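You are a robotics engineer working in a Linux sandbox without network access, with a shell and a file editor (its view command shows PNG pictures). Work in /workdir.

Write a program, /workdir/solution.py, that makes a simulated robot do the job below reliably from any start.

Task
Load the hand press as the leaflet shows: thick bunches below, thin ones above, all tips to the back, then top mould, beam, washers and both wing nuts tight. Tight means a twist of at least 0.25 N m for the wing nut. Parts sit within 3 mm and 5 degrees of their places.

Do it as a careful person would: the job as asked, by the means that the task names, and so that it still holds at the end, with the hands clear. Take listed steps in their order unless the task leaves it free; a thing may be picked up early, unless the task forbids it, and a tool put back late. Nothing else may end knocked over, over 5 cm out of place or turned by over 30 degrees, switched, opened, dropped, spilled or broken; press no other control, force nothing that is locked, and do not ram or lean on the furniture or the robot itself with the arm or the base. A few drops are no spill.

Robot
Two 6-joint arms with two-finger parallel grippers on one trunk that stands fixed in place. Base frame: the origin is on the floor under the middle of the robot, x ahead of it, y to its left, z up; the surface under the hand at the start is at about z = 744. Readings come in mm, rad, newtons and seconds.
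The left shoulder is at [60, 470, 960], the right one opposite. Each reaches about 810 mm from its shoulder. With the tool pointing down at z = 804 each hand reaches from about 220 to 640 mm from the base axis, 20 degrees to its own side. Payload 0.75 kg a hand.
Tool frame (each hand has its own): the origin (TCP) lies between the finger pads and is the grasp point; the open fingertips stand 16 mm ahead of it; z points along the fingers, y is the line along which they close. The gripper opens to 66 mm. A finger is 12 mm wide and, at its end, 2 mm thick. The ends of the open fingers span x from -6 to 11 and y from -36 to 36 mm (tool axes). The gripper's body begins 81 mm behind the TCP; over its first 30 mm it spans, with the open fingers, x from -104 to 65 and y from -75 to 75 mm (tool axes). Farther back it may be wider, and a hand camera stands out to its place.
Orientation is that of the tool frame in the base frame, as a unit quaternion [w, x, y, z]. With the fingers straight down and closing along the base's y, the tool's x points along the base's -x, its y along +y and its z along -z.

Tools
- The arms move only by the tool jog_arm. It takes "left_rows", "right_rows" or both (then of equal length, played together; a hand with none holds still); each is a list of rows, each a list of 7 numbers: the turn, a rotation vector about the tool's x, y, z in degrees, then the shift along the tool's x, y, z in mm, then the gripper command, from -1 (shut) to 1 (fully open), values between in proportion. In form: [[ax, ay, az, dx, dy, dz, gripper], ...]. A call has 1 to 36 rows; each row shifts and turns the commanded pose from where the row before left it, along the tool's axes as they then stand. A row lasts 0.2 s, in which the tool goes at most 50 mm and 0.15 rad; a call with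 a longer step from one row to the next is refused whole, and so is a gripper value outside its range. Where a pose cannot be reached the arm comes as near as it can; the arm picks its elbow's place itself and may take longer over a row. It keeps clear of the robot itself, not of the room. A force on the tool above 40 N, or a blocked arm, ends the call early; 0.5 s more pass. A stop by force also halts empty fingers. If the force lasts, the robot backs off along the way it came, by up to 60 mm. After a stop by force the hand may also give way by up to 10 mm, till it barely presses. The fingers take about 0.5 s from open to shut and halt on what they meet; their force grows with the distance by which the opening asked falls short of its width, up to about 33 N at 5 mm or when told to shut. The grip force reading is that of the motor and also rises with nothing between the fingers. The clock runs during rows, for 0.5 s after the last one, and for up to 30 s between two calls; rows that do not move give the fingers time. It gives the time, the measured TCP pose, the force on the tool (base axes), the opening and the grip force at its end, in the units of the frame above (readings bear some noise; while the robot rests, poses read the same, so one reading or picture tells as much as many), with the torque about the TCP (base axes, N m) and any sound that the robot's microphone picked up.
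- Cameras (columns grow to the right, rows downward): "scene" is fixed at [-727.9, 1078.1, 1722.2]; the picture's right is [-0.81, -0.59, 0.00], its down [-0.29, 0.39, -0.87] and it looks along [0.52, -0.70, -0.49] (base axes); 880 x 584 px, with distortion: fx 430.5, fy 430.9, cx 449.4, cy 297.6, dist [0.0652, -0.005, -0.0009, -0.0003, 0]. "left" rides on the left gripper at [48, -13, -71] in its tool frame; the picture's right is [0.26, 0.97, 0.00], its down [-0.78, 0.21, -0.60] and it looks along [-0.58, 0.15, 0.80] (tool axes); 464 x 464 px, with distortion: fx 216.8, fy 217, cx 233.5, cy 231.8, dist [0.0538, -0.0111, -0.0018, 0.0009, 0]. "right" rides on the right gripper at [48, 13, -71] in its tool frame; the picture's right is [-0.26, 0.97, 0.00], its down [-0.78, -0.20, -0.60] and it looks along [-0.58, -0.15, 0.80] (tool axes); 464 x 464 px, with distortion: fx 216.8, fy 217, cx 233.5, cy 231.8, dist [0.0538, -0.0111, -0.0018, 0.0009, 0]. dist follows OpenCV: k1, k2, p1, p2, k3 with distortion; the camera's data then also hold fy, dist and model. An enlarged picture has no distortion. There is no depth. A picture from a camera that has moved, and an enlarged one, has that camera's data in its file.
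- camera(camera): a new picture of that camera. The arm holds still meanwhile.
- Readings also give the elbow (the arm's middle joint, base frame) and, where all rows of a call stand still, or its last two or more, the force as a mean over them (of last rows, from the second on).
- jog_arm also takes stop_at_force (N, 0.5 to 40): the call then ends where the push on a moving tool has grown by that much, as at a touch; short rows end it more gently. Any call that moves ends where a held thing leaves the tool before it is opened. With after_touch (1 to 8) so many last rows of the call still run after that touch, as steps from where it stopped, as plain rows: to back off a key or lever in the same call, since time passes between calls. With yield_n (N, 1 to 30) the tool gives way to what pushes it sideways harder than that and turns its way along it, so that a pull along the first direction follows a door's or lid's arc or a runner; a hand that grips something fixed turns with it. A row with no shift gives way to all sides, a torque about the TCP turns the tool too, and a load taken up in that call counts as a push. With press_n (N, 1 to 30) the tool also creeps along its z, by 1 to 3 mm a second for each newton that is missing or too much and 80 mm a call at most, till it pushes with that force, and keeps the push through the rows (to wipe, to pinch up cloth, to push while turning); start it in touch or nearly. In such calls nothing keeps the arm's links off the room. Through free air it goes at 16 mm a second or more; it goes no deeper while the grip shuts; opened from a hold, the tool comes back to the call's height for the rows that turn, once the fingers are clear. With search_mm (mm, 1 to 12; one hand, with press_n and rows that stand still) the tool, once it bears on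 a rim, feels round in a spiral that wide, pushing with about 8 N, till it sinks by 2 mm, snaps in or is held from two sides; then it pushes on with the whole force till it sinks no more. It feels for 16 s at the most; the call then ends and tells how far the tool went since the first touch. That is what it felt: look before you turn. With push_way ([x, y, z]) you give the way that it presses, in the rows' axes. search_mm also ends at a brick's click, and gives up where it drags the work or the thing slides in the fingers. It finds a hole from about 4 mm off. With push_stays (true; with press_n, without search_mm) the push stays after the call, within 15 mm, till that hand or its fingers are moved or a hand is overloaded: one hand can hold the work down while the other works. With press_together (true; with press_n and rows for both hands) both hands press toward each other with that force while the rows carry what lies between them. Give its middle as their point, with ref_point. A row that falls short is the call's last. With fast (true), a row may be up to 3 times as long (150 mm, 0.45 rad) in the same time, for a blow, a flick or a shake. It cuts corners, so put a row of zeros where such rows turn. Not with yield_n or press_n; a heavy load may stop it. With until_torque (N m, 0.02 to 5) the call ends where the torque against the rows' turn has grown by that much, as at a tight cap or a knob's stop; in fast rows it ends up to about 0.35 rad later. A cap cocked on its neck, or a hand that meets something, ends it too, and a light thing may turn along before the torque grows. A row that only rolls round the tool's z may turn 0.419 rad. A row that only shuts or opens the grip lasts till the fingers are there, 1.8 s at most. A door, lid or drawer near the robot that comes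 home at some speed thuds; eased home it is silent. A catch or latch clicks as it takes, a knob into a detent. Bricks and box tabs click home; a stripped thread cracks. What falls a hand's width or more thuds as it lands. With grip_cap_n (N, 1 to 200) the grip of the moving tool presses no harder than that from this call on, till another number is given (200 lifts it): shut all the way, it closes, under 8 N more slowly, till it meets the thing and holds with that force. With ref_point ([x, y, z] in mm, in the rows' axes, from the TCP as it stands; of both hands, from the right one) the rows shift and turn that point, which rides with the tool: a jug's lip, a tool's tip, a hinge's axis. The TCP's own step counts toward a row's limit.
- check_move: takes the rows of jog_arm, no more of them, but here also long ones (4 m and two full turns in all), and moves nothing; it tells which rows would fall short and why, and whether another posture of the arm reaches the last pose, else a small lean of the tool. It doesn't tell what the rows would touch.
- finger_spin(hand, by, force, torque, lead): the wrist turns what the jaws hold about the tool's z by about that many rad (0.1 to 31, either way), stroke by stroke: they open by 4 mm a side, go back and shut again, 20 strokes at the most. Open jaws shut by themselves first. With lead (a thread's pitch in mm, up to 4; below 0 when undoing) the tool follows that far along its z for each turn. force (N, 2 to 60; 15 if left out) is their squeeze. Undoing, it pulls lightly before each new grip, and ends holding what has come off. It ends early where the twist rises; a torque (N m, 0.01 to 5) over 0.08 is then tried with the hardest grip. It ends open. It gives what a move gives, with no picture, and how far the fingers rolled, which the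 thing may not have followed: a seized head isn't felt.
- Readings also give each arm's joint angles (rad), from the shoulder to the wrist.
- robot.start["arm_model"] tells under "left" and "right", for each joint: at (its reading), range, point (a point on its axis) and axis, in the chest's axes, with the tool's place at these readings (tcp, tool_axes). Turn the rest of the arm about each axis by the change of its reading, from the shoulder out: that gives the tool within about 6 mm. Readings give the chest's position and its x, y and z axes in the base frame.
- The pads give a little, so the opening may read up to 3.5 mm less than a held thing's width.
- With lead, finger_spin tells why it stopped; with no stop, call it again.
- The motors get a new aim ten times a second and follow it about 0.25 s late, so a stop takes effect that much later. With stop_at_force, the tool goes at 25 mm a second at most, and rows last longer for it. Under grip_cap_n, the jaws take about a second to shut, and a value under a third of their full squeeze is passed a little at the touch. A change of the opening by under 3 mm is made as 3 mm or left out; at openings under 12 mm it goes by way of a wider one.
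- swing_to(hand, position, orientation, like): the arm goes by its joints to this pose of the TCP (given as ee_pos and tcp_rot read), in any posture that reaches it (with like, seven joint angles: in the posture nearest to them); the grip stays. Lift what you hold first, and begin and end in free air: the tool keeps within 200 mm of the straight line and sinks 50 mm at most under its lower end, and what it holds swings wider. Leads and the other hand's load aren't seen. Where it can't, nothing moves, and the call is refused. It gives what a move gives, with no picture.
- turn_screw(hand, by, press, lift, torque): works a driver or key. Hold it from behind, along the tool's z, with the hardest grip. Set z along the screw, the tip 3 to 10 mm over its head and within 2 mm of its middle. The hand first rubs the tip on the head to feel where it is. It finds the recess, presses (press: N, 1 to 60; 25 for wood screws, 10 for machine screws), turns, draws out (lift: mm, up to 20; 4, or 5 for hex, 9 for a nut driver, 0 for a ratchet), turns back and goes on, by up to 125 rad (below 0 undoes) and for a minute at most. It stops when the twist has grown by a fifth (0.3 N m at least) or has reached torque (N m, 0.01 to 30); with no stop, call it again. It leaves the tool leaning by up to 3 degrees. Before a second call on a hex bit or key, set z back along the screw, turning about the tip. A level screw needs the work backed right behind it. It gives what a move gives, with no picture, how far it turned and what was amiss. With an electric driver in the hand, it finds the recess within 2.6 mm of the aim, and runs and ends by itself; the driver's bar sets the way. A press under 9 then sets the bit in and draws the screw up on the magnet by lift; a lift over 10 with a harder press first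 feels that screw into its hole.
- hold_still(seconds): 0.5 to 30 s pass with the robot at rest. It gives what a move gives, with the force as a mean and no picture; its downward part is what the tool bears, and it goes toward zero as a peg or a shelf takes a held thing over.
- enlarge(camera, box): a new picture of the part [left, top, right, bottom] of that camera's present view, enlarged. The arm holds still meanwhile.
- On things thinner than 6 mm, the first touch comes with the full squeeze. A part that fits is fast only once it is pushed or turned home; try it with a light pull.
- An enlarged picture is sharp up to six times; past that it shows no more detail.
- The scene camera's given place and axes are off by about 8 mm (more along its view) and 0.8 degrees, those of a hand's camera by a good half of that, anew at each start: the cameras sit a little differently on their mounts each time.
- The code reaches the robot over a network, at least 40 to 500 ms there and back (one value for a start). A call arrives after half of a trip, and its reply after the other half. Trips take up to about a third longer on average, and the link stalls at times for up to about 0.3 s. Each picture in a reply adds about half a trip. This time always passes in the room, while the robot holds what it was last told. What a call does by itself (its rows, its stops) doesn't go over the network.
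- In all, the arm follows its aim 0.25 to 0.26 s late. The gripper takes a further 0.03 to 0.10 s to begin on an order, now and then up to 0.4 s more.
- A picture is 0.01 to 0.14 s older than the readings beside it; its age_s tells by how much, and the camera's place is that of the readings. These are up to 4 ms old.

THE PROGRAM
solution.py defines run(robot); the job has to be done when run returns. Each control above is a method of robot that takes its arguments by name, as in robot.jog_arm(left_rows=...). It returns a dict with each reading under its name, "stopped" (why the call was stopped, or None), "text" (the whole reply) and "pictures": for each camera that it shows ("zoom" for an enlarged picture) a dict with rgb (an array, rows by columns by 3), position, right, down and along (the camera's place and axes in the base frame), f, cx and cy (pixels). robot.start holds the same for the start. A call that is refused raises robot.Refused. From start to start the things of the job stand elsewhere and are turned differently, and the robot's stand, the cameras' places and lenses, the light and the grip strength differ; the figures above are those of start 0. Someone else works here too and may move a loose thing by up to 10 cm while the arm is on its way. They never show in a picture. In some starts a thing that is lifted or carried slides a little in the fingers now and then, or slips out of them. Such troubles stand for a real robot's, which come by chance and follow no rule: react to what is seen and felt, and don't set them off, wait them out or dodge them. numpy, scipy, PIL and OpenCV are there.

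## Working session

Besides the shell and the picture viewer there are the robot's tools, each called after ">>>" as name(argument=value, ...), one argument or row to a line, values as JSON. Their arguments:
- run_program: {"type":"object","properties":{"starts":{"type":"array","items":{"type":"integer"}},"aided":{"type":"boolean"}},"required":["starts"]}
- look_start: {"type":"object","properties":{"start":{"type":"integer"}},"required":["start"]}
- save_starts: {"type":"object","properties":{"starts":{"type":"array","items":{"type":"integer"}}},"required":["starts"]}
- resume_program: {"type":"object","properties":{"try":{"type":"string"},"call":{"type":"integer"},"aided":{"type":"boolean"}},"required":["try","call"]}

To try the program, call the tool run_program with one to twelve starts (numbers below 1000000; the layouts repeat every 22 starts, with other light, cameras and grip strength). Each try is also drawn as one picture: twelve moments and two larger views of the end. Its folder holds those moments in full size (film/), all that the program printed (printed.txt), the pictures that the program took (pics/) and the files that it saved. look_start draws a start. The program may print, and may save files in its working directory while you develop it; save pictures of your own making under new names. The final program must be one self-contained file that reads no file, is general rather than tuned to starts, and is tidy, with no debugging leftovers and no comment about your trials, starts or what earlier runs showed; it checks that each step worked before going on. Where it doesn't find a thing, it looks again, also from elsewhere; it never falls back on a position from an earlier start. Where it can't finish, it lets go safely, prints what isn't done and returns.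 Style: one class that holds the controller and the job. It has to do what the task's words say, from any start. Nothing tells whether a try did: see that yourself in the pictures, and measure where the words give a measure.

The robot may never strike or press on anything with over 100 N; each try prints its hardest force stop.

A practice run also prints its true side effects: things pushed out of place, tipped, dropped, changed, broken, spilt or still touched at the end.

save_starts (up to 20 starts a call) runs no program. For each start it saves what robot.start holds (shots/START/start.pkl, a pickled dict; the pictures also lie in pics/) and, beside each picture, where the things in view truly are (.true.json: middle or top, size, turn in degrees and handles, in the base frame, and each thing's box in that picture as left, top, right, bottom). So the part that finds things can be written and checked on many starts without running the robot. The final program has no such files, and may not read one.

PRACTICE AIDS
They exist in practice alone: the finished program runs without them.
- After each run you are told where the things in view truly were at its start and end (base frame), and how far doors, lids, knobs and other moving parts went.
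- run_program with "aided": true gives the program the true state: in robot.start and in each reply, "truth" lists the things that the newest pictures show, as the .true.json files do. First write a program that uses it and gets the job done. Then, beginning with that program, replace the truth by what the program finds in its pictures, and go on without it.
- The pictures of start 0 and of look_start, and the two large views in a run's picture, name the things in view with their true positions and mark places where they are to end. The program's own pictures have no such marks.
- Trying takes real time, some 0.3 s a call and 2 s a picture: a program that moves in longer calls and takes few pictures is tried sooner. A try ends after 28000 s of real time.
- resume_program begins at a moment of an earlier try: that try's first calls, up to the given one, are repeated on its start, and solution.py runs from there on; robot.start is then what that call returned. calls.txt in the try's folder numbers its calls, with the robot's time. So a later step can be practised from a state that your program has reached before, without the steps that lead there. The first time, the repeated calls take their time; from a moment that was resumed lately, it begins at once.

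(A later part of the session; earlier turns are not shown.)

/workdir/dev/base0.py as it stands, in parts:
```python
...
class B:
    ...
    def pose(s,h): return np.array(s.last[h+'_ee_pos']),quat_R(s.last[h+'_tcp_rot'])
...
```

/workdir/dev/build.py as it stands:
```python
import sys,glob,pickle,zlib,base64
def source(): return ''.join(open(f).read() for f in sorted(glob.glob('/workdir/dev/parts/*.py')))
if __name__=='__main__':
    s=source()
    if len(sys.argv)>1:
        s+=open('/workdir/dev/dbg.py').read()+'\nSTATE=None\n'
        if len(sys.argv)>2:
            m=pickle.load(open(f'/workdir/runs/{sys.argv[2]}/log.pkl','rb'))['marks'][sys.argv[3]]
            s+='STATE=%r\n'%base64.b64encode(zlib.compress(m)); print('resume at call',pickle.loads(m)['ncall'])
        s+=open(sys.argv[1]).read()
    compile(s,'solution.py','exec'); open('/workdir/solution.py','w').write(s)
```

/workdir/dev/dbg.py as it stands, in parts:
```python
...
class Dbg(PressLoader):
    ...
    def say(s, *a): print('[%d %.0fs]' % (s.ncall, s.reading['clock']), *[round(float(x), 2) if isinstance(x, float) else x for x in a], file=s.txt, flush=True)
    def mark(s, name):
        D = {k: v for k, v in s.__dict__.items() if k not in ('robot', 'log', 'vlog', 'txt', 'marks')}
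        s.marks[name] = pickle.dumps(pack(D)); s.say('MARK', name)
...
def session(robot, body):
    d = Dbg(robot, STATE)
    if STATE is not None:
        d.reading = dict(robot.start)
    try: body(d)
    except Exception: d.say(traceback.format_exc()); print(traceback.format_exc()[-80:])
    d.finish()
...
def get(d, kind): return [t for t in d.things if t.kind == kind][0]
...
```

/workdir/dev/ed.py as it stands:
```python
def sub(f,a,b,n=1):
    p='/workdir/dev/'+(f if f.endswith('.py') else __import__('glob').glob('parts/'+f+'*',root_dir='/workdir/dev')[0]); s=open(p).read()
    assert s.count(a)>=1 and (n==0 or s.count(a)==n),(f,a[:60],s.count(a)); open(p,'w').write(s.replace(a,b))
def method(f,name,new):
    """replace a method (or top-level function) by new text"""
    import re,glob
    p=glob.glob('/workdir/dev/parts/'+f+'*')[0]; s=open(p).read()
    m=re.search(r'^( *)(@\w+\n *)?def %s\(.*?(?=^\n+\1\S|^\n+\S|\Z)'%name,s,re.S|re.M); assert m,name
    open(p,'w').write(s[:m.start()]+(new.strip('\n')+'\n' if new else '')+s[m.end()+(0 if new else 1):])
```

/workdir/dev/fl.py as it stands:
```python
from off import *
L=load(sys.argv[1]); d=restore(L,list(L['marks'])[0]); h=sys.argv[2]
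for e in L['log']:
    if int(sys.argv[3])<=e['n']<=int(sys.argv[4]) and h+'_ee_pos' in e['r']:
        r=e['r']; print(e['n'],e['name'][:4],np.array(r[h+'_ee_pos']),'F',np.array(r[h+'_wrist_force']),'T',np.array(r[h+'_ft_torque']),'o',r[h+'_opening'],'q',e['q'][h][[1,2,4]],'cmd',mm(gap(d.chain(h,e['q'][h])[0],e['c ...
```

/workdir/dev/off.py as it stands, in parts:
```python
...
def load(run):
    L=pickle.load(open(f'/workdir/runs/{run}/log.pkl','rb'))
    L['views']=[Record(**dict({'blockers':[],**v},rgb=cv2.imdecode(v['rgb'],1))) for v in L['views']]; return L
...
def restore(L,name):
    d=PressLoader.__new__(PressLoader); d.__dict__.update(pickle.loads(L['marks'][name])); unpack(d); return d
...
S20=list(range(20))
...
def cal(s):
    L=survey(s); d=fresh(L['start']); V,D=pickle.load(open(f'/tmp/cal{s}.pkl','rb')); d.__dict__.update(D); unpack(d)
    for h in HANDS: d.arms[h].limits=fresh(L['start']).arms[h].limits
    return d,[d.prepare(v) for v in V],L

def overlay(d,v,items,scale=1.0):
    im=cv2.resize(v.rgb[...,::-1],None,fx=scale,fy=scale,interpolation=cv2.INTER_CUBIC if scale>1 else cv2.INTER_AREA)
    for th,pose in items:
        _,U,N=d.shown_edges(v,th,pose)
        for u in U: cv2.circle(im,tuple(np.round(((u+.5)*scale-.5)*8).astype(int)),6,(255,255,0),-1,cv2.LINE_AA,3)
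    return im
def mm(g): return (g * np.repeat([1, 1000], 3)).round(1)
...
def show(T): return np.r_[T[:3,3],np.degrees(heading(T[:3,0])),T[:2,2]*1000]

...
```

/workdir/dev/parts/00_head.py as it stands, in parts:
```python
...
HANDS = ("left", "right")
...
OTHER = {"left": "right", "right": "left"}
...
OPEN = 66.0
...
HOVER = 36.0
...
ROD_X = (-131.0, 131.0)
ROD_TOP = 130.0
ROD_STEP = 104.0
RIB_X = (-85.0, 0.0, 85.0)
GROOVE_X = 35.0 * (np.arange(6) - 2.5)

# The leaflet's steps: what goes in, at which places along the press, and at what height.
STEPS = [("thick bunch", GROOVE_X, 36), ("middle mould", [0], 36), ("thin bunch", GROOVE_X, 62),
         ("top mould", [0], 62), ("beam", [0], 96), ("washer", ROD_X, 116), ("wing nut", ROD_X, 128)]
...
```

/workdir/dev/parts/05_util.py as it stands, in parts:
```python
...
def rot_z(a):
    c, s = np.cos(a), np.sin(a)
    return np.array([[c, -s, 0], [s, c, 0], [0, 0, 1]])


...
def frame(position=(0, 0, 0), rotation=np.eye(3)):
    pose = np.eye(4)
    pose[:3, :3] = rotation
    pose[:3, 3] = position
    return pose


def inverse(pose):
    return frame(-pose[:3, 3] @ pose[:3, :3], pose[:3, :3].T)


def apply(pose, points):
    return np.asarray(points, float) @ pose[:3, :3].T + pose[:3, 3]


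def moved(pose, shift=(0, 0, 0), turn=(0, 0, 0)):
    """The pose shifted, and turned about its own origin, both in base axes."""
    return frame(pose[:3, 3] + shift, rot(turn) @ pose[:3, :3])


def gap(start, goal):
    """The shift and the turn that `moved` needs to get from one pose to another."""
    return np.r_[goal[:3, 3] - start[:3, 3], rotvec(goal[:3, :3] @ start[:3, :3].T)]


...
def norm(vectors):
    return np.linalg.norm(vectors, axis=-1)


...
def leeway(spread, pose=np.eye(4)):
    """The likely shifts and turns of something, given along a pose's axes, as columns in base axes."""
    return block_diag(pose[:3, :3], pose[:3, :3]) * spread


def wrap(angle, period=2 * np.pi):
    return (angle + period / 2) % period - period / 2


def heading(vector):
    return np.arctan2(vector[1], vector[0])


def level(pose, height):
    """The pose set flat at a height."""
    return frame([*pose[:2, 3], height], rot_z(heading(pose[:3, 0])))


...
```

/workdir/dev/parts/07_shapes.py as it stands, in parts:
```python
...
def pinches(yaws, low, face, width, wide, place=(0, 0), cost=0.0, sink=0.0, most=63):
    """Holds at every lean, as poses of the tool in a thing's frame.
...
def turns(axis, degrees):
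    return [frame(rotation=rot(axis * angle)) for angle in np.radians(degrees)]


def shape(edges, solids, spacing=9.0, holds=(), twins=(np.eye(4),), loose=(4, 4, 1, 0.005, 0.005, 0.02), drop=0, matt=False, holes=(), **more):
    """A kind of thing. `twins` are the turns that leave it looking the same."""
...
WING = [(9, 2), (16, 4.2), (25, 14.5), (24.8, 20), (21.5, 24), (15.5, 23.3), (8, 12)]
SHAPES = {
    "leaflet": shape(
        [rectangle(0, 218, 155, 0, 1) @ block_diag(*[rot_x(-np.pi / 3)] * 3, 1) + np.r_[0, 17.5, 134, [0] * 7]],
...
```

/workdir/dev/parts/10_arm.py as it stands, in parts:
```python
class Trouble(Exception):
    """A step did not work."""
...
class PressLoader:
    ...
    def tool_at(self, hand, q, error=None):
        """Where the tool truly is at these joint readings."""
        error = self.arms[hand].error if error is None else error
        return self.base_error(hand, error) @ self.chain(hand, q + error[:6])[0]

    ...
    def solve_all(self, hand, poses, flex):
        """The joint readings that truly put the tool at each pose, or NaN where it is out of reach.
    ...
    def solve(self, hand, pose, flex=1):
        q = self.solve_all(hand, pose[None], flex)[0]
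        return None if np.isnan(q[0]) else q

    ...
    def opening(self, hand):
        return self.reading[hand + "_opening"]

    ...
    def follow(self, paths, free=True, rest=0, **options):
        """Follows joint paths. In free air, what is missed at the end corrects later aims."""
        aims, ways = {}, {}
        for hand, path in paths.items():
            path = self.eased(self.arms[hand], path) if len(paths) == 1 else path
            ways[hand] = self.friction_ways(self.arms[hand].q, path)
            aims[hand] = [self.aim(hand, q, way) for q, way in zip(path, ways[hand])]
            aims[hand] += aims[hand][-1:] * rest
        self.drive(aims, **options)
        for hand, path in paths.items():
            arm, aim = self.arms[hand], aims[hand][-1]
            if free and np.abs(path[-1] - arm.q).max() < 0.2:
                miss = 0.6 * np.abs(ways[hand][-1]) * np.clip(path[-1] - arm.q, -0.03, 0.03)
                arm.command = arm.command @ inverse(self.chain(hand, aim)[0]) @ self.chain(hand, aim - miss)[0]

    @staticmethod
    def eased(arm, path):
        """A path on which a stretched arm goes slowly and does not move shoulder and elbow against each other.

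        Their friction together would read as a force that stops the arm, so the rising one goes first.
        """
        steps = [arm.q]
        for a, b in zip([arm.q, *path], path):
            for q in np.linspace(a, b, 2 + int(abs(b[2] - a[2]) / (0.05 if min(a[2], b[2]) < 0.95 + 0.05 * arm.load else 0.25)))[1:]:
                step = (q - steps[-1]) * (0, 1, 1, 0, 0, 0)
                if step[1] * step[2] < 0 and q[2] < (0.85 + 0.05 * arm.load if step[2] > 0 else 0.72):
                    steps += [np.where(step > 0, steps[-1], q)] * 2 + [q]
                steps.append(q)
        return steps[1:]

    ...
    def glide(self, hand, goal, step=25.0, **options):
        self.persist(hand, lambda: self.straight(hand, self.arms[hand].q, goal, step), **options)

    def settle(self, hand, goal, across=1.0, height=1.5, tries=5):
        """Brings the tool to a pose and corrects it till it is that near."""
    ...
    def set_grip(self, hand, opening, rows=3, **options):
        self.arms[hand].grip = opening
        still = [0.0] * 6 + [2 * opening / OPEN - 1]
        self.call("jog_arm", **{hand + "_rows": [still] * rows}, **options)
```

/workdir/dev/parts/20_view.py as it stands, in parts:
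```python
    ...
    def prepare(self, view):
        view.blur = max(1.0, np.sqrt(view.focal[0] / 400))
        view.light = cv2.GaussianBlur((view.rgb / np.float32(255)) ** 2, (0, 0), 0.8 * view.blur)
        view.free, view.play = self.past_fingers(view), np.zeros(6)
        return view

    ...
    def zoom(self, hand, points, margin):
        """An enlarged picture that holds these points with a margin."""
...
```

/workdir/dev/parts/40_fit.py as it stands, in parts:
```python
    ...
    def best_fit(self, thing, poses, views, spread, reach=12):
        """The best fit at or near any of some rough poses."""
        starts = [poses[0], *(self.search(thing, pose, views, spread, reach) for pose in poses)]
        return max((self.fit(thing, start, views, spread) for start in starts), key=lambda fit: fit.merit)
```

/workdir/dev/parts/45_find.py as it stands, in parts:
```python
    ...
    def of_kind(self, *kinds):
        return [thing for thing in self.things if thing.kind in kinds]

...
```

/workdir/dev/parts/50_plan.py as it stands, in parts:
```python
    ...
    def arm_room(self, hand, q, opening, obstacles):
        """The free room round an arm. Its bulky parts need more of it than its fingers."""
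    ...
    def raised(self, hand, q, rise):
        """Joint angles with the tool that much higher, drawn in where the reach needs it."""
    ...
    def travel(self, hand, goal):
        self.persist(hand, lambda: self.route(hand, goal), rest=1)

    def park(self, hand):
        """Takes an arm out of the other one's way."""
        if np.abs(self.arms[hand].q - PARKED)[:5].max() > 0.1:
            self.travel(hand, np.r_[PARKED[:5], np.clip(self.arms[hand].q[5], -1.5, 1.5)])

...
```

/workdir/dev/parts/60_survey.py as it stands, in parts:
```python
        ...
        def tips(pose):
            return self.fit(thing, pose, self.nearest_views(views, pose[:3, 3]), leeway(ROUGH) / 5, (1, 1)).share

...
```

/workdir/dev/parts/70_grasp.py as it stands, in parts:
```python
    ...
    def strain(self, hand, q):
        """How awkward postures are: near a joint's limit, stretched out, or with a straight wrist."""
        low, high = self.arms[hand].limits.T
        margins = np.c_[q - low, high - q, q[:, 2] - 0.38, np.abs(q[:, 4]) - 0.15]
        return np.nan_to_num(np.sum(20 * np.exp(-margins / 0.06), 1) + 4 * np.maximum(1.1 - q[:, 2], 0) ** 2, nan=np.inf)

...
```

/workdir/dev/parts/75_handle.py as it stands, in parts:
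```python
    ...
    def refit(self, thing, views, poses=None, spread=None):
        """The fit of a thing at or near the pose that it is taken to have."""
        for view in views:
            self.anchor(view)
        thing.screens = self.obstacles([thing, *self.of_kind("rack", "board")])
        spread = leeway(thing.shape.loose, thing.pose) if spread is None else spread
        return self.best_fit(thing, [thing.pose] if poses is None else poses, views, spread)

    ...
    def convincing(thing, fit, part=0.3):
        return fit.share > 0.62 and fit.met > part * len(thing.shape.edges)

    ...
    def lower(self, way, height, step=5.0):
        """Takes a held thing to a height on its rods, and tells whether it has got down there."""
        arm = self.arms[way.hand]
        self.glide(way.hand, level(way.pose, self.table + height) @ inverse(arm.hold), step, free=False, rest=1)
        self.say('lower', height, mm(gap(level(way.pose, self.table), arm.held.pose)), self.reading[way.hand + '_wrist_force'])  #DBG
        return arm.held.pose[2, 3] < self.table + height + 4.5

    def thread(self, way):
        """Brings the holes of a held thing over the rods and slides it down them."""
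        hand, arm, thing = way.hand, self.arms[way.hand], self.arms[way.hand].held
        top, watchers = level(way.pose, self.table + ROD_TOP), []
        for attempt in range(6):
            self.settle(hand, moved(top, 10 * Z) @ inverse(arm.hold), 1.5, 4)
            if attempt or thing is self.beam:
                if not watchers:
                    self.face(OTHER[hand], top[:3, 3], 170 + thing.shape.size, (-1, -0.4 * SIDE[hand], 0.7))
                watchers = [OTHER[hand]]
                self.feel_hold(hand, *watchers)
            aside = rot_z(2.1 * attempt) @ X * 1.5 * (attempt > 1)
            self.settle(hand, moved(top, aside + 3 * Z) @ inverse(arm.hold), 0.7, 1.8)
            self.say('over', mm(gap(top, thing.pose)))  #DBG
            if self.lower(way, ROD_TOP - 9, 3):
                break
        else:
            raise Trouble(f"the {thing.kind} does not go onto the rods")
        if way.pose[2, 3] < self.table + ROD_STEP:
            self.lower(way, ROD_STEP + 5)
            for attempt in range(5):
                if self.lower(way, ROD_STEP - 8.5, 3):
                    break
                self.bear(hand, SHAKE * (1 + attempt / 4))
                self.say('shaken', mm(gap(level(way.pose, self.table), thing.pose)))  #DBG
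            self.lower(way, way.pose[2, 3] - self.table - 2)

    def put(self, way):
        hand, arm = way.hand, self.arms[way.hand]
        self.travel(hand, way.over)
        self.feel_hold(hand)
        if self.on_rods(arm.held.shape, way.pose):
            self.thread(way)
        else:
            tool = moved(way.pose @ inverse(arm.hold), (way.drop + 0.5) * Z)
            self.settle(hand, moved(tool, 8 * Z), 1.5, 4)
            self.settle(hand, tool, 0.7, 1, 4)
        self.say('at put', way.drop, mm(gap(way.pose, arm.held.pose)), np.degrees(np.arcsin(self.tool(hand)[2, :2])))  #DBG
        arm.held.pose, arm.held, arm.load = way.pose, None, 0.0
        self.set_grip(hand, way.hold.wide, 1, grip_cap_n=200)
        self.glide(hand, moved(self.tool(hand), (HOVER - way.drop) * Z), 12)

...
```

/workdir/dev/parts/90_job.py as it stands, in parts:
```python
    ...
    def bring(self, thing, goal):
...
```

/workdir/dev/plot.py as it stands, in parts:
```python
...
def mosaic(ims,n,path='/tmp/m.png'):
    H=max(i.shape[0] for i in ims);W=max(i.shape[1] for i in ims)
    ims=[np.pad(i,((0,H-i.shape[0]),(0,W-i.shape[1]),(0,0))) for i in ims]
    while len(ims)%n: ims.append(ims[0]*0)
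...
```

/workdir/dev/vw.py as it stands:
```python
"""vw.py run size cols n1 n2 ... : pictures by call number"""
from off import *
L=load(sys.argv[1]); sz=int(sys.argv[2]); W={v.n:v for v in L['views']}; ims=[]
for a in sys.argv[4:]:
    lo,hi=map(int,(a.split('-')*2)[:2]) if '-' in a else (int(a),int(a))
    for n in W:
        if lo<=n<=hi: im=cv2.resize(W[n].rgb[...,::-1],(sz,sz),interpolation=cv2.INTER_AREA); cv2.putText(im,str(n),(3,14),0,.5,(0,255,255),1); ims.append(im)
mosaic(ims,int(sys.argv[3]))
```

>>> resume_program(
  try="022_start9",
  call=131,
  aided=true,
)

```text
start 9: the program ran to its end; ended at 348 s after 53 calls; force stops 0; side effects: wm nut0 is still touched; picture: runs/023_start9/film.png
truly, at the start (base frame, mm): middle mould middle [291.0, 47.0, 745.0], turned -86.0 degrees; top mould middle [555.0, 501.0, 749.0], turned -76.0 degrees; press beam middle [350.0, 441.0, 742.0], turned -89.0 degrees; thick bunch middle [693.0, -247.0, 742.0], turned 96.0 degrees; thick bunch middle [472.0, -128.0, 742.0], turned 19.0 degrees; thick bunch middle [558.0, -461.0, 742.0], turned 17.0 degrees; thick bunch middle [492.0, -294.0, 750.0], turned 4.0 degrees; thick bunch middle [495.0, -330.0, 750.0], turned 4.0 degrees; thick bunch middle [497.0, -366.0, 750.0], turned -176.0 degrees; thin bunch middle [337.0, -147.0, 740.0], turned 4.0 degrees; thin bunch middle [329.0, -233.0, 748.0], turned 3.0 degrees; thin bunch middle [331.0, -269.0, 748.0], turned 3.0 degrees; thin bunch middle [333.0, -305.0, 748.0], turned -177.0 degrees; thin bunch middle [335.0, -340.0, 748.0], turned 3.0 degrees; thin bunch middle [313.0, -498.0, 740.0], turned 176.0 degrees; press washer middle [283.0, 336.0, 750.0], turned -84.0 degrees
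truly, at the end (base frame, mm): middle mould middle [479.0, 59.0, 781.0], turned -86.0 degrees; top mould middle [479.0, 59.0, 811.0], turned -86.0 degrees; press beam middle [481.0, 58.0, 838.0], turned 94.0 degrees; thick bunch middle [693.0, -247.0, 742.0], turned 96.0 degrees; thick bunch middle [472.0, -128.0, 742.0], turned 19.0 degrees; thick bunch middle [558.0, -461.0, 742.0], turned 17.0 degrees; thick bunch middle [492.0, -294.0, 750.0], turned 4.0 degrees; thick bunch middle [495.0, -330.0, 750.0], turned 4.0 degrees; thick bunch middle [497.0, -366.0, 750.0], turned -176.0 degrees; thin bunch middle [337.0, -147.0, 740.0], turned 4.0 degrees; thin bunch middle [329.0, -233.0, 748.0], turned 3.0 degrees; thin bunch middle [331.0, -269.0, 748.0], turned 3.0 degrees; thin bunch middle [333.0, -305.0, 748.0], turned -177.0 degrees; thin bunch middle [335.0, -340.0, 748.0], turned 3.0 degrees; thin bunch middle [313.0, -498.0, 740.0], turned 176.0 degrees; press washer middle [489.0, -72.0, 850.0], turned 57.0 degrees
hand): the held thing left the tool; the commanded pose is now the measured one
```

```bash
cd /workdir/dev; ./lr 023_start9 150 999 | head -70
```

```text
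[151] MARK stack
[156] inspect wing nut 0.88 164 [-0.52 0.63 0.74]
[158] hover 0.78 71 [0.48 -0.63 -1.29] [-12.44 -6.09]
[160] at grasp [0.62 -0.01 0.44 0 0 -0]
[161] shut 18.5 32.7
[164] hold 0.91 69 [-0.1 0.2 -1.6 -13.6 -17.3 -17.1] [0.3 0.4 0.6 10.8 9.1 3.1]
[164] [0.58 0.53 1.27 0.03 1.31 1.55]
[164] MARK nut over
[168] down 0 [470.39 191.7 149.37] open 18.5 32.9 lag [-2 6 8 0 -18 10] F [0.8, -1.0, 19.5] [0.36, 0.48, -0.13]
[170] turn 10 -0.84 3.68
[173] turn 20 3.2 3.74
[174] []
[175] back 20 3.99
[176] hold 0.72 55 [-0.3 0.1 4.6 6 7.6 -9.1] [0.3 0.5 0.6 13.9 8.1 3.4]
[180] down -60 [472.15 188.12 151.25] open 16.8 32.7 lag [0 5 -1 0 -5 3] F [3.3, -2.0, 15.8] [0.32, 0.45, 0.01]
[182] turn 10 -0.73 0.96
[183] []
[184] STOPPED stopped in row 3 (left hand): the held thing left the tool
[184] Traceback (most recent call last):
 d.glide(h,moved(about(top,np.radians(b))@T,5*Z),3,free=False,rest=1); z=n.pose[2,3]-top[2]; d.say(' back',b,z)
```

```bash
cd /workdir/dev; python3 vw.py 023_start9 300 6 154-183; python3 fl.py 023_start9 left 166 184 | cut -c1-110; python3 - <<'E'
from off import *
L=load('023_start9'); print({t['name'] for e in L['log'] for t in e['r'].get('truth',[])})
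E
```

```text
166 jog_ [474.2 193.3 882.8] F [-8.6  5.8  1.1] T [-0.02  0.18  0.05] o 18.5 q [0.55 1.36 1.19] cmd [ 3.6 -5.4
167 jog_ [474.  191.1 882.3] F [-11.8   7.7  -0.7] T [-0.19 -0.13  0.05] o 18.5 q [0.56 1.36 1.19] cmd [ 3.5 -
168 jog_ [475.  190.9 882.4] F [ 0.8 -1.  19.5] T [ 0.36  0.48 -0.13] o 18.5 q [0.55 1.36 1.18] cmd [ 1.   0.3
169 jog_ [474.6 190.8 879.3] F [-2.6  0.8 12.6] T [0.22 0.49 0.02] o 18.5 q [0.56 1.36 1.18] cmd [ 1.9 -0.4 -2
170 jog_ [474.2 190.7 883.9] F [-6.7  4.1 -6.6] T [-0.03  0.18  0.02] o 16.8 q [0.56 1.34 1.2 ] cmd [ 5.5 -2.7
171 jog_ [474.7 190.6 883.4] F [-2.3  1.  21.4] T [ 0.43  0.53 -0.11] o 16.8 q [0.56 1.36 1.19] cmd [ 2.1  0.2
172 jog_ [475.1 190.4 883.5] F [-14.3   8.6  17.8] T [ 0.25  0.17 -0.01] o 16.8 q [0.56 1.35 1.19] cmd [ 2.  -
173 jog_ [475.  190.2 883.8] F [-10.4   7.5   3.6] T [-0.08  0.08  0.02] o 16.8 q [0.56 1.34 1.21] cmd [ 4.  -
175 jog_ [472.6 191.9 884.1] F [13.1 -7.5 -3.5] T [0.02 0.16 0.04] o 16.8 q [0.55 1.37 1.18] cmd [ 2.6 -2.  19
177 jog_ [476.4 188.  888.4] F [-13.    9.1  -1. ] T [-0.22 -0.23  0.02] o 16.8 q [0.58 1.3  1.25] cmd [ 2.7 -
178 jog_ [475.4 187.3 885.9] F [ 15.1 -10.4  -2.5] T [ 0.16  0.12 -0.04] o 16.8 q [0.58 1.31 1.24] cmd [ 2.7 -
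179 jog_ [475.2 187.4 888. ] F [ 1.2 -1.5 -7.5] T [-0.1  -0.3  -0.04] o 16.8 q [0.58 1.31 1.24] cmd [ 5.6 -2.6
180 jog_ [476.7 187.1 884.1] F [ 3.3 -2.  15.8] T [0.32 0.45 0.01] o 16.8 q [0.57 1.32 1.21] cmd [ 0.6 -0.4 -2
181 jog_ [476.1 186.3 884.2] F [-13.6   8.9   8.1] T [-0.17 -0.04  0.11] o 16.8 q [0.58 1.32 1.22] cmd [ 2.7 -
182 jog_ [476.  186.3 885.7] F [-10.7   7.1  -9. ] T [-0.26 -0.29  0.11] o 16.4 q [0.58 1.31 1.23] cmd [ 4.1 -
184 jog_ [475.8 186.6 888.2] F [-3.8  1.9 -0.5] T [-0.07 -0.03  0.05] o 0.0 q [0.57 1.31 1.23] cmd [ 1.7  1.5 
{'top mould', 'press beam', 'press washer', 'middle mould', 'thin bunch', 'thick bunch'}
```

View /tmp/m.png

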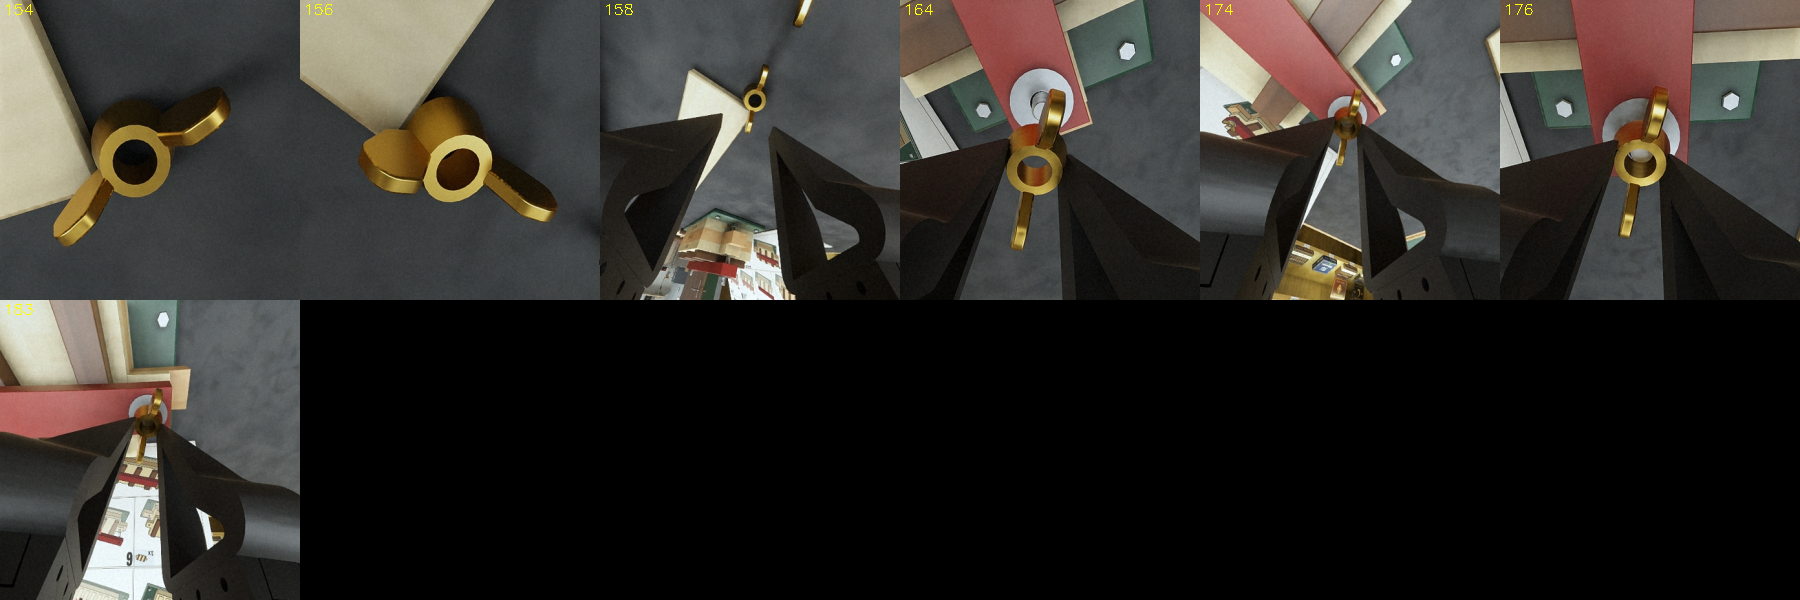

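```bash
cd /workdir/dev
cat > parts/80_screw.py <<'E'

    # ------------------------------------------------------------------ screwing

    def circling(self, hand, tool, nut, angles, flex):
        """The joint angles with which a tool is carried round a nut's rod by these angles, along its thread."""
        centre = nut.pose[:3, 3]
        return self.solve_all(hand, np.array([frame(centre + LEAD * angle * Z, rot_z(angle)) for angle in angles])
                              @ frame(-centre) @ tool, flex)

    def easy_steps(self, hand, q, obstacles):
        """Which steps of a joint path are smooth, well within reach and clear of everything."""
        easy = (self.strain(hand, q) < 4) & (q[:, 2] > 0.8)
        easy[easy] = [self.arm_room(hand, k, OPEN, obstacles) > 2 for k in q[easy]]
        return easy[1:] & easy[:-1] & (np.abs(np.diff(q, axis=0)).max(1) < 0.45)

    def sweeps(self, nut):
        """The hand that can turn a nut farthest, with its clockwise sweeps for the hub and for the wing tips."""
        obstacles, yaws, best = self.obstacles([nut]), np.arange(360, -1, -5), (0, None, None)
        seat = np.r_[nut.pose[:2, 3], self.table + NUT_SEAT]
        for hand, flex, holds in product(HANDS, (1, -1), NUT_GRIPS):
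            sweeps = []
            for hold, slant in zip(holds, (0.3, 0.45)):
                low, high = (self.solve_all(hand, frame(seat + up * Z) @ turns(Z, yaws) @ hold.pose, flex) for up in (0, 12))
                easy = np.tile(self.easy_steps(hand, low + 0 * high, obstacles), 2)
                run = max(np.split(np.arange(len(easy)), np.flatnonzero(~easy) + 1), key=len)
                sweeps.append(Record(hold=hold, slant=slant, flex=flex, yaws=np.radians(-5 * run)))
            worth = min(len(sweep.yaws) for sweep in sweeps) - 2 * hold.cost
            best = max(best, (worth, hand, sweeps), key=lambda option: option[0])
        if best[0] < 3:
            raise Trouble("no hand can turn the wing nut")
        return best[1:]

    def read_nut(self, hand, nut):
        """Measures how high a nut stands on its rod and how it is turned."""
        view = self.zoom(hand, apply(nut.pose, nut.shape.skin), 14)
        spread = leeway((0.5, 0.5, 1, 0.005, 0.005, 0.15))
        fit = self.refit(nut, [view], spread=spread)
        if fit.share < 0.75:
            fit = self.refit(nut, [view], nut.pose @ turns(Z, range(0, 180, 15)), spread)
        self.say('nut', fit.share, fit.met, mm(gap(nut.pose, fit.pose)), fit.pose[2, 3] - self.table)  #DBG
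        if not self.convincing(nut, fit, 0.15):
            raise Trouble("the wing nut is not on its rod")
        nut.pose = frame([*nut.pose[:2, 3], fit.pose[2, 3]], rot_z(heading(fit.pose[:3, 0])))

    @staticmethod
    def best_stroke(nut, sweeps):
        """The sweep, and the place in it, at which the fingers fit the wings with the longest way to go."""
        def worth(option):
            sweep, k = option
            slant = abs(wrap(sweep.yaws[k] - heading(nut.pose[:3, 0]), np.pi)) / sweep.slant
            return (sweep.yaws[k] - sweep.yaws[-1]) * (1 - 0.2 * slant ** 2) if slant < 1 else -slant

        return max(((sweep, k) for sweep in sweeps for k in range(len(sweep.yaws) - 2)), key=worth)

    def screw_down(self, nut):
        hand, sweeps = self.sweeps(nut)
        arm, around = self.arms[hand], False
        self.say('sweeps', hand, [len(s.yaws) for s in sweeps], sweeps[0].flex, sweeps[0].hold.cost ** 0.5)  #DBG
        self.park(OTHER[hand])
        for _ in range(150):
            sweep, first = self.best_stroke(nut, sweeps)
            tools = np.array([frame(nut.pose[:3, 3], rot_z(yaw)) for yaw in sweep.yaws[first:]]) @ sweep.hold.pose
            arm.grip = OPEN
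            if around:
                self.follow({hand: list(self.solve_all(hand, tools[::-1], sweep.flex))}, rest=1)
            else:
                self.travel(hand, self.raised(hand, self.solve(hand, tools[0], sweep.flex), HOVER))
            around = True
            self.settle(hand, tools[0], 2, 1.5, 3)
            self.read_nut(hand, nut)
            if abs(wrap(sweep.yaws[first] - heading(nut.pose[:3, 0]), np.pi)) > sweep.slant + 0.1:
                self.follow({hand: list(self.solve_all(hand, tools, sweep.flex))})
                continue
            self.set_grip(hand, 0, 1)
            o = self.opening(hand)  #DBG
            angles = sweep.yaws[first + 1:] - sweep.yaws[first]
            self.follow({hand: list(self.circling(hand, tools[0], nut, angles, sweep.flex))}, free=False)
            self.say('stroke', sweep.hold.width, np.degrees(angles[-1]), o, self.opening(hand), mm(gap(tools[-1], self.tool(hand))), self.reading[hand + '_ft_torque'], self.reading[hand + '_wrist_force'])  #DBG
            nut.pose = moved(nut.pose, LEAD * angles[-1] * Z, angles[-1] * Z)
            self.set_grip(hand, OPEN, 1)
            yield
E
python3 - <<'E'
from ed import *
sub('00','ROD_STEP = 104.0\n','ROD_STEP = 104.0\nNUT_SEAT = 118.0\nLEAD = 1.5 / (2 * np.pi)\n')
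sub('07','SHAPES = {\n','NUT_GRIPS = list(zip(pinches([0], 3, (2, 12), 19, 34, most=77), pinches([90], 6, (14.5, 20), 48, 62, most=77)))\nSHAPES = {\n')
sub('10','self.eased(self.arms[hand], path) if','self.eased(self.arms[hand], path, free) if')
sub('10','def eased(arm, path):','def eased(arm, path, free):'); sub('10','if step[1] * step[2] < 0 and','if free and step[1] * step[2] < 0 and')
sub('10','(0.85 + 0.05 * arm.load if','(0.8 + 0.06 * arm.load if')
sub('75','''            if self.lower(way, ROD_TOP - 9, 3):
''','''            if thing.kind == "wing nut":
                return self.start_nut(way)
            if self.lower(way, ROD_TOP - 9, 3):
''')
sub('80','''    def sweeps(''','''    def start_nut(self, way):
        """Presses a held nut onto the tip of its rod and turns it till the thread takes it."""
        hand, arm, nut = way.hand, self.arms[way.hand], self.arms[way.hand].held
        for height, sense in ((ROD_TOP + 4, 1), (ROD_TOP - 6, -1)):
            tool = frame([*way.pose[:2, 3], self.table + height], level(nut.pose, 0)[:3, :3]) @ inverse(arm.hold)
            q = self.circling(hand, tool, nut, sense * np.arange(0, 1.25 - 0.5 * sense, 0.05), arm.q[4])
            count = np.argmin([*self.easy_steps(hand, q, self.obstacles(self.of_kind("wing nut", "washer", "press"))), False])
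            self.glide(hand, tool, 3, free=sense > 0)
            self.follow({hand: list(q[:count + 1])}, free=sense > 0)
            self.say('start', count, mm(gap(way.pose, nut.pose)), self.reading[hand + '_wrist_force'])  #DBG
            if sense > 0:
                self.settle(hand, self.tool_at(hand, q[count]), 0.6, 1.8)

    def sweeps(''')
E
cat > p2.py <<'E'
from off import *
from multiprocessing import Pool
def one(s):
    d,V,L=cal(s); out='%2d'%s; t0=time.time()
    for kind,xs,z in STEPS:
        for x,th in zip(xs,d.of_kind(kind)): th.pose=d.press.pose@frame((x,0,z)); th.done=True
    for n in d.of_kind('wing nut'):
        h,S=d.sweeps(n); out+=' %s %s f%d l%d'%(h[0],[5*len(s.yaws)-5 for s in S],S[0].flex,np.degrees(np.arcsin(S[0].hold.pose[0,2])).round())
    print(out,'%.0fs'%(time.time()-t0),end=' | ',flush=True)
with Pool(2) as p: p.map(one,list(map(int,sys.argv[1:])) or S20,1)
E
python3 p2.py
```

```text
 0 l [160, 160] f1 l21 r [50, 50] f-1 l77 2s |  1 l [140, 140] f1 l42 r [115, 115] f-1 l70 2s |  2 l [155, 155] f1 l28 r [85, 85] f-1 l70 2s |  3 l [105, 105] f1 l42 r [150, 150] f1 l35 2s |  5 l [145, 145] f1 l42 r [95, 90] f-1 l70 2s |  4 l [330, 330] f1 l0 r [110, 110] f-1 l70 2s |  6 l [335, 335] f1 l-14 r [110, 110] f-1 l70 2s |  7 l [330, 330] f1 l-7 r [90, 90] f-1 l70 2s |  8 l [75, 75] f-1 l77 r [115, 115] f1 l42 1s |  9 l [335, 335] f1 l-7 r [155, 155] f1 l28 3s | 10 l [330, 330] f1 l0 r [95, 95] f-1 l70 2s | 12 l [90, 90] f1 l42 r [90, 90] f-1 l70 1s | 11 l [330, 330] f1 l0 r [115, 120] f-1 l70 2s | 13 l [335, 335] f1 l-14 l [85, 85] f1 l49 2s | 14 l [330, 330] f1 l0 l [110, 110] f1 l42 2s | 15 l [335, 335] f1 l-7 l [90, 90] f1 l49 2s | 16 l [160, 160] f1 l14 r [150, 150] f1 l21 2s | 18 l [120, 120] f-1 l70 r [100, 100] f-1 l70 1s | 17 l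 [145, 145] f1 l35 r [60, 60] f1 l49 2s | 19 l [155, 155] f1 l28 r [130, 130] f-1 l63 2s | 
```

```bash
cd /workdir/dev; cat > t11.py <<'E'
def body(d):
    th=d.of_kind('washer')[1]
    if not th.done: d.bring(th,d.press.pose@frame((131,0,116))); th.done=True; d.mark('stack')
    for n,x in zip(d.of_kind('wing nut'),ROD_X):
        goal=d.press.pose@frame((x,0,128)); h=d.bring(n,goal); d.mark('nut%d'%x)
        if not h: continue
        n.pose=frame(goal[:3,3],level(d.last,0)[:3,:3]); k=0; zs=[]
        for _ in d.screw_down(n):
            zs.append(n.pose[2,3]); k+=n.pose[2,3]<d.table+119
            if k>8 or len(zs)>75: break
        d.glide(h:=d.sweeps(n)[0],moved(d.tool(h),40*Z))
def run(robot): session(robot,body)
E
python3 - <<'E'
from ed import *
sub('75',"        arm.held.pose, arm.held, arm.load = way.pose, None, 0.0\n","        self.last = arm.held.pose  #DBG\n        arm.held.pose, arm.held, arm.load = way.pose, None, 0.0\n")
E
python3 build.py t11.py 023_start9 stack
```

```text
resume at call 151
```

>>> resume_program(
  try="023_start9",
  call=151,
  aided=true,
)

```text
start 9: the program ran to its end; ended at 366 s after 33 calls; force stops 0; side effects: wm nut0 is still touched; picture: runs/024_start9/film.png
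truly, at the start (base frame, mm): middle mould middle [291.0, 47.0, 745.0], turned -86.0 degrees; top mould middle [555.0, 501.0, 749.0], turned -76.0 degrees; press beam middle [350.0, 441.0, 742.0], turned -89.0 degrees; thick bunch middle [693.0, -247.0, 742.0], turned 96.0 degrees; thick bunch middle [472.0, -128.0, 742.0], turned 19.0 degrees; thick bunch middle [558.0, -461.0, 742.0], turned 17.0 degrees; thick bunch middle [492.0, -294.0, 750.0], turned 4.0 degrees; thick bunch middle [495.0, -330.0, 750.0], turned 4.0 degrees; thick bunch middle [497.0, -366.0, 750.0], turned -176.0 degrees; thin bunch middle [337.0, -147.0, 740.0], turned 4.0 degrees; thin bunch middle [329.0, -233.0, 748.0], turned 3.0 degrees; thin bunch middle [331.0, -269.0, 748.0], turned 3.0 degrees; thin bunch middle [333.0, -305.0, 748.0], turned -177.0 degrees; thin bunch middle [335.0, -340.0, 748.0], turned 3.0 degrees; thin bunch middle [313.0, -498.0, 740.0], turned 176.0 degrees; press washer middle [283.0, 336.0, 750.0], turned -84.0 degrees
truly, at the end (base frame, mm): middle mould middle [479.0, 59.0, 781.0], turned -86.0 degrees; top mould middle [479.0, 59.0, 811.0], turned -86.0 degrees; press beam middle [481.0, 58.0, 838.0], turned 94.0 degrees; thick bunch middle [693.0, -247.0, 742.0], turned 96.0 degrees; thick bunch middle [472.0, -128.0, 742.0], turned 19.0 degrees; thick bunch middle [558.0, -461.0, 742.0], turned 17.0 degrees; thick bunch middle [492.0, -294.0, 750.0], turned 4.0 degrees; thick bunch middle [495.0, -330.0, 750.0], turned 4.0 degrees; thick bunch middle [497.0, -366.0, 750.0], turned -176.0 degrees; thin bunch middle [337.0, -147.0, 740.0], turned 4.0 degrees; thin bunch middle [329.0, -233.0, 748.0], turned 3.0 degrees; thin bunch middle [331.0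, -269.0, 748.0], turned 3.0 degrees; thin bunch middle [333.0, -305.0, 748.0], turned -177.0 degrees; thin bunch middle [335.0, -340.0, 748.0], turned 3.0 degrees; thin bunch middle [313.0, -498.0, 740.0], turned 176.0 degrees; press washer middle [489.0, -72.0, 850.0], turned 57.0 degrees
wing nut is not on its rod")
<run_path>.Trouble: the wing nut is not on its rod
```

```bash
cd /workdir/dev; ./lr 024_start9 150 999 | head -100
```

```text
[156] inspect wing nut 0.91 170 [-0.61 0.52 1.15]
[156] plan left 16.18 True
[158] hover 0.8 74 [0.37 -0.03 -1.74] [-19.82 -6.03]
[162] at grasp [-1.37 -0.67 -0.06 0 0 0]
[163] shut 18.7 33.4
[167] hold 0.85 63 [0.7 -0.2 -2.3 34.2 26.6 -5.3] [0.3 0.5 0.6 9.6 7.4 3.4]
[170] over [0.7 -0.1 3.7 -3.3 -7 1.4]
[172] start 14 [-1.5 0.5 4.7 5.2 0.3 697.5] [9.1, -5.6, -2.2]
[177] start 34 [1.4 -6.7 2.6 -8.2 -19.7 -997.7] [-11.2, 5.8, 7.4]
[177] at put 0 [1.4 -6.7 2.6 -8.2 -19.7 -997.7] [-8.46 3.15]
[179] MARK nut-131
[179] sweeps left [68, 68] 1 0.12
[184] nut 0.35 33 [0 0.3 1.1 6.9 -4.8 -185.3] 129.05
[184] Traceback (most recent call last):
```

```bash
cd /workdir/dev; python3 vw.py 024_start9 300 6 154-184; python3 fl.py 024_start9 left 170 184 | cut -c1-130
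```

```text
170 jog_ [472.5 184.6 884.9] F [1.6 0.1 4.9] T [ 0.08  0.29 -0.02] o 18.7 q [0.49 1.47 1.03] cmd [ 0.8 -1.5  4.3]
171 jog_ [472.1 184.7 884.7] F [-9.9  7.  -0.4] T [-0.22 -0.16  0.03] o 18.7 q [0.5  1.46 1.05] cmd [ 3.9 -3.1  9.6]
172 jog_ [472.5 185.8 883.5] F [ 9.1 -5.6 -2.2] T [0.03 0.28 0.06] o 18.7 q [0.48 1.5  0.99] cmd [ 4.9 -3.8 19.4]
173 jog_ [472.9 184.6 884.5] F [-7.5  5.2 -1.7] T [-0.07 -0.31 -0.05] o 18.7 q [0.48 1.49 0.99] cmd [ 6.1 -2.4 11.3]
174 jog_ [473.3 184.4 884.6] F [-5.6  2.6  0. ] T [0.06 0.22 0.04] o 18.7 q [0.48 1.49 0.99] cmd [ 6.  -1.7 11.1]
175 jog_ [474.7 184.8 886. ] F [-11.9   7.3  -1.1] T [-0.26 -0.14  0.06] o 18.7 q [0.48 1.49 0.99] cmd [ 4.5 -2.2  9.6]
176 jog_ [477.1 184.  883.4] F [ 2.6 -1.2 14.8] T [ 0.23  0.39 -0.01] o 18.7 q [0.48 1.5  0.97] cmd [-1.2  0.4 -3.4]
177 jog_ [470.  179.8 881.4] F [-11.2   5.8   7.4] T [-0.25 -0.1   0.16] o 2.7 q [0.58 1.33 1.21] cmd [4.7 4.5 1.6]
178 jog_ [470.  179.5 881.9] F [-2.3  1.2 -1.3] T [-0.18 -0.14  0.05] o 33.8 q [0.58 1.33 1.22] cmd [4.7 5.  1.2]
179 jog_ [470.2 179.9 917.1] F [ 1.5 -1.7 -6.2] T [-0.22 -0.17  0.08] o 33.8 q [0.55 1.26 1.32] cmd [ 3.5 -3.  23.1]
180 jog_ [471.  187.6 934.7] F [15.2 -9.7  0. ] T [ 0.18  0.11 -0.04] o 65.7 q [0.46 1.35 1.23] cmd [ 0.9 -2.4 18.8]
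181 jog_ [468.9 191.9 918.5] F [10.6 -6.3 -2. ] T [ 0.05 -0.02 -0.02] o 65.7 q [0.43 1.45 1.12] cmd [ 1.4 -2.2 18.4]
182 jog_ [469.8 191.  885.6] F [ 0.9 -1.3  6.1] T [ 0.19  0.21 -0.03] o 65.7 q [0.48 1.49 1.03] cmd [ 0.6 -0.6  2.6]
183 jog_ [469.1 191.4 883.5] F [ 4.3 -2.8  2.5] T [ 0.24  0.18 -0.05] o 65.7 q [0.48 1.5  1.02] cmd [ 1.9 -1.   8.6]
```

View /tmp/m.png

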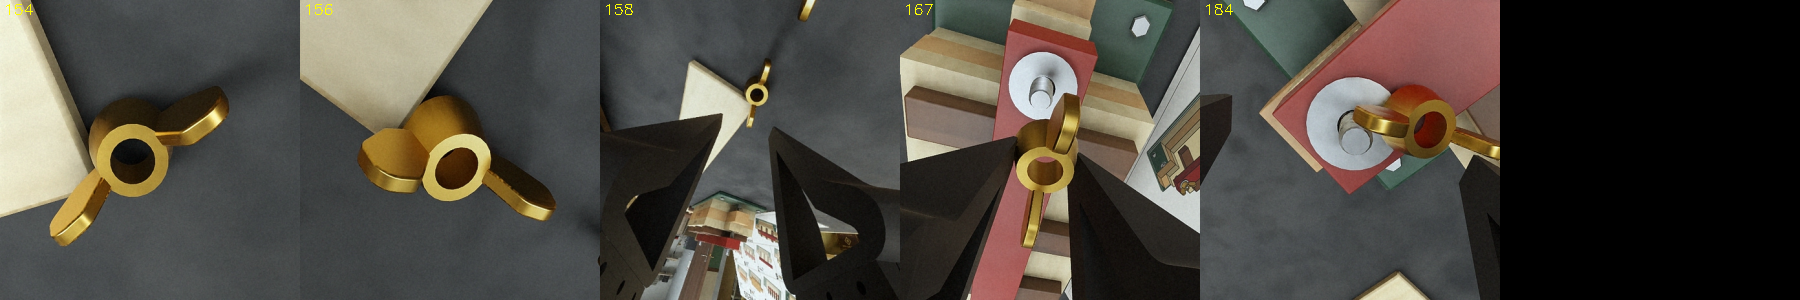

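```bash
cd /workdir/dev; cat > c20.py <<'E'
from off import *
ims=[]
for run,ns,nh in (('023_start9',(154,156,158),164),('024_start9',(154,156,158),167)):
    L=load(run); d=restore(load('023_start9'),'stack'); W={v.n:d.prepare(v) for v in L['views']}; n=d.of_kind('wing nut')[0]
    V=[W[k] for k in ns]; f=d.best_fit(n,[n.pose],V,leeway(n.shape.loose)); print(show(f.pose)-[0,0,d.table,0,0,0],f.share)
    for v in V: g=d.fit(n,f.pose,[v],leeway(n.shape.loose)); print(mm(gap(f.pose,g.pose)),norm(v.pose[:3,3]-f.pose[:3,3]))
    if nh==164: ims+=[overlay(d,v,[(n,f.pose)],1.6)[100:-100,100:-100] for v in V[:2]]
    v=W[nh]; p=[p for k,p in v.things if k=='wing nut'][0]; f=d.best_fit(n,[p],[v],leeway(n.shape.loose)); print('held',mm(gap(p,f.pose))); ims.append(overlay(d,v,[(n,f.pose)],1.8)[146:-146,146:-146])
mosaic(ims,4)
E
python3 c20.py
```

```text
[282.84 512.4    2.83 113.01   9.98 241.87] 0.8489208633093526
[  0.1  -0.1  -0.2 -17.3  -1.3  -2.8] 163.37921791529612
[-0.  -0.1  0.2  7.8 -0.5  2. ] 163.24094388818202
[  0.6  -0.8  -1.7  -2.4 -21.   -4.5] 128.78459461048615
held [-0.1 -0.1  0.1 14.   8.3 17.7]
[282.75 512.53   2.87 113.04  11.98 243.06] 0.8540925266903915
[  0.1  -0.2   0.4 -13.8  -3.6  -2.4] 163.6857291900353
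[-0.1 -0.3  0.4  4.9 -2.6 -0.5] 163.21369343064197
[  0.4  -0.5  -1.8   4.9 -12.   -3.7] 128.37644018515948
held [-0.2  0.5  0.4 26.2 42.4 -0.7]
```

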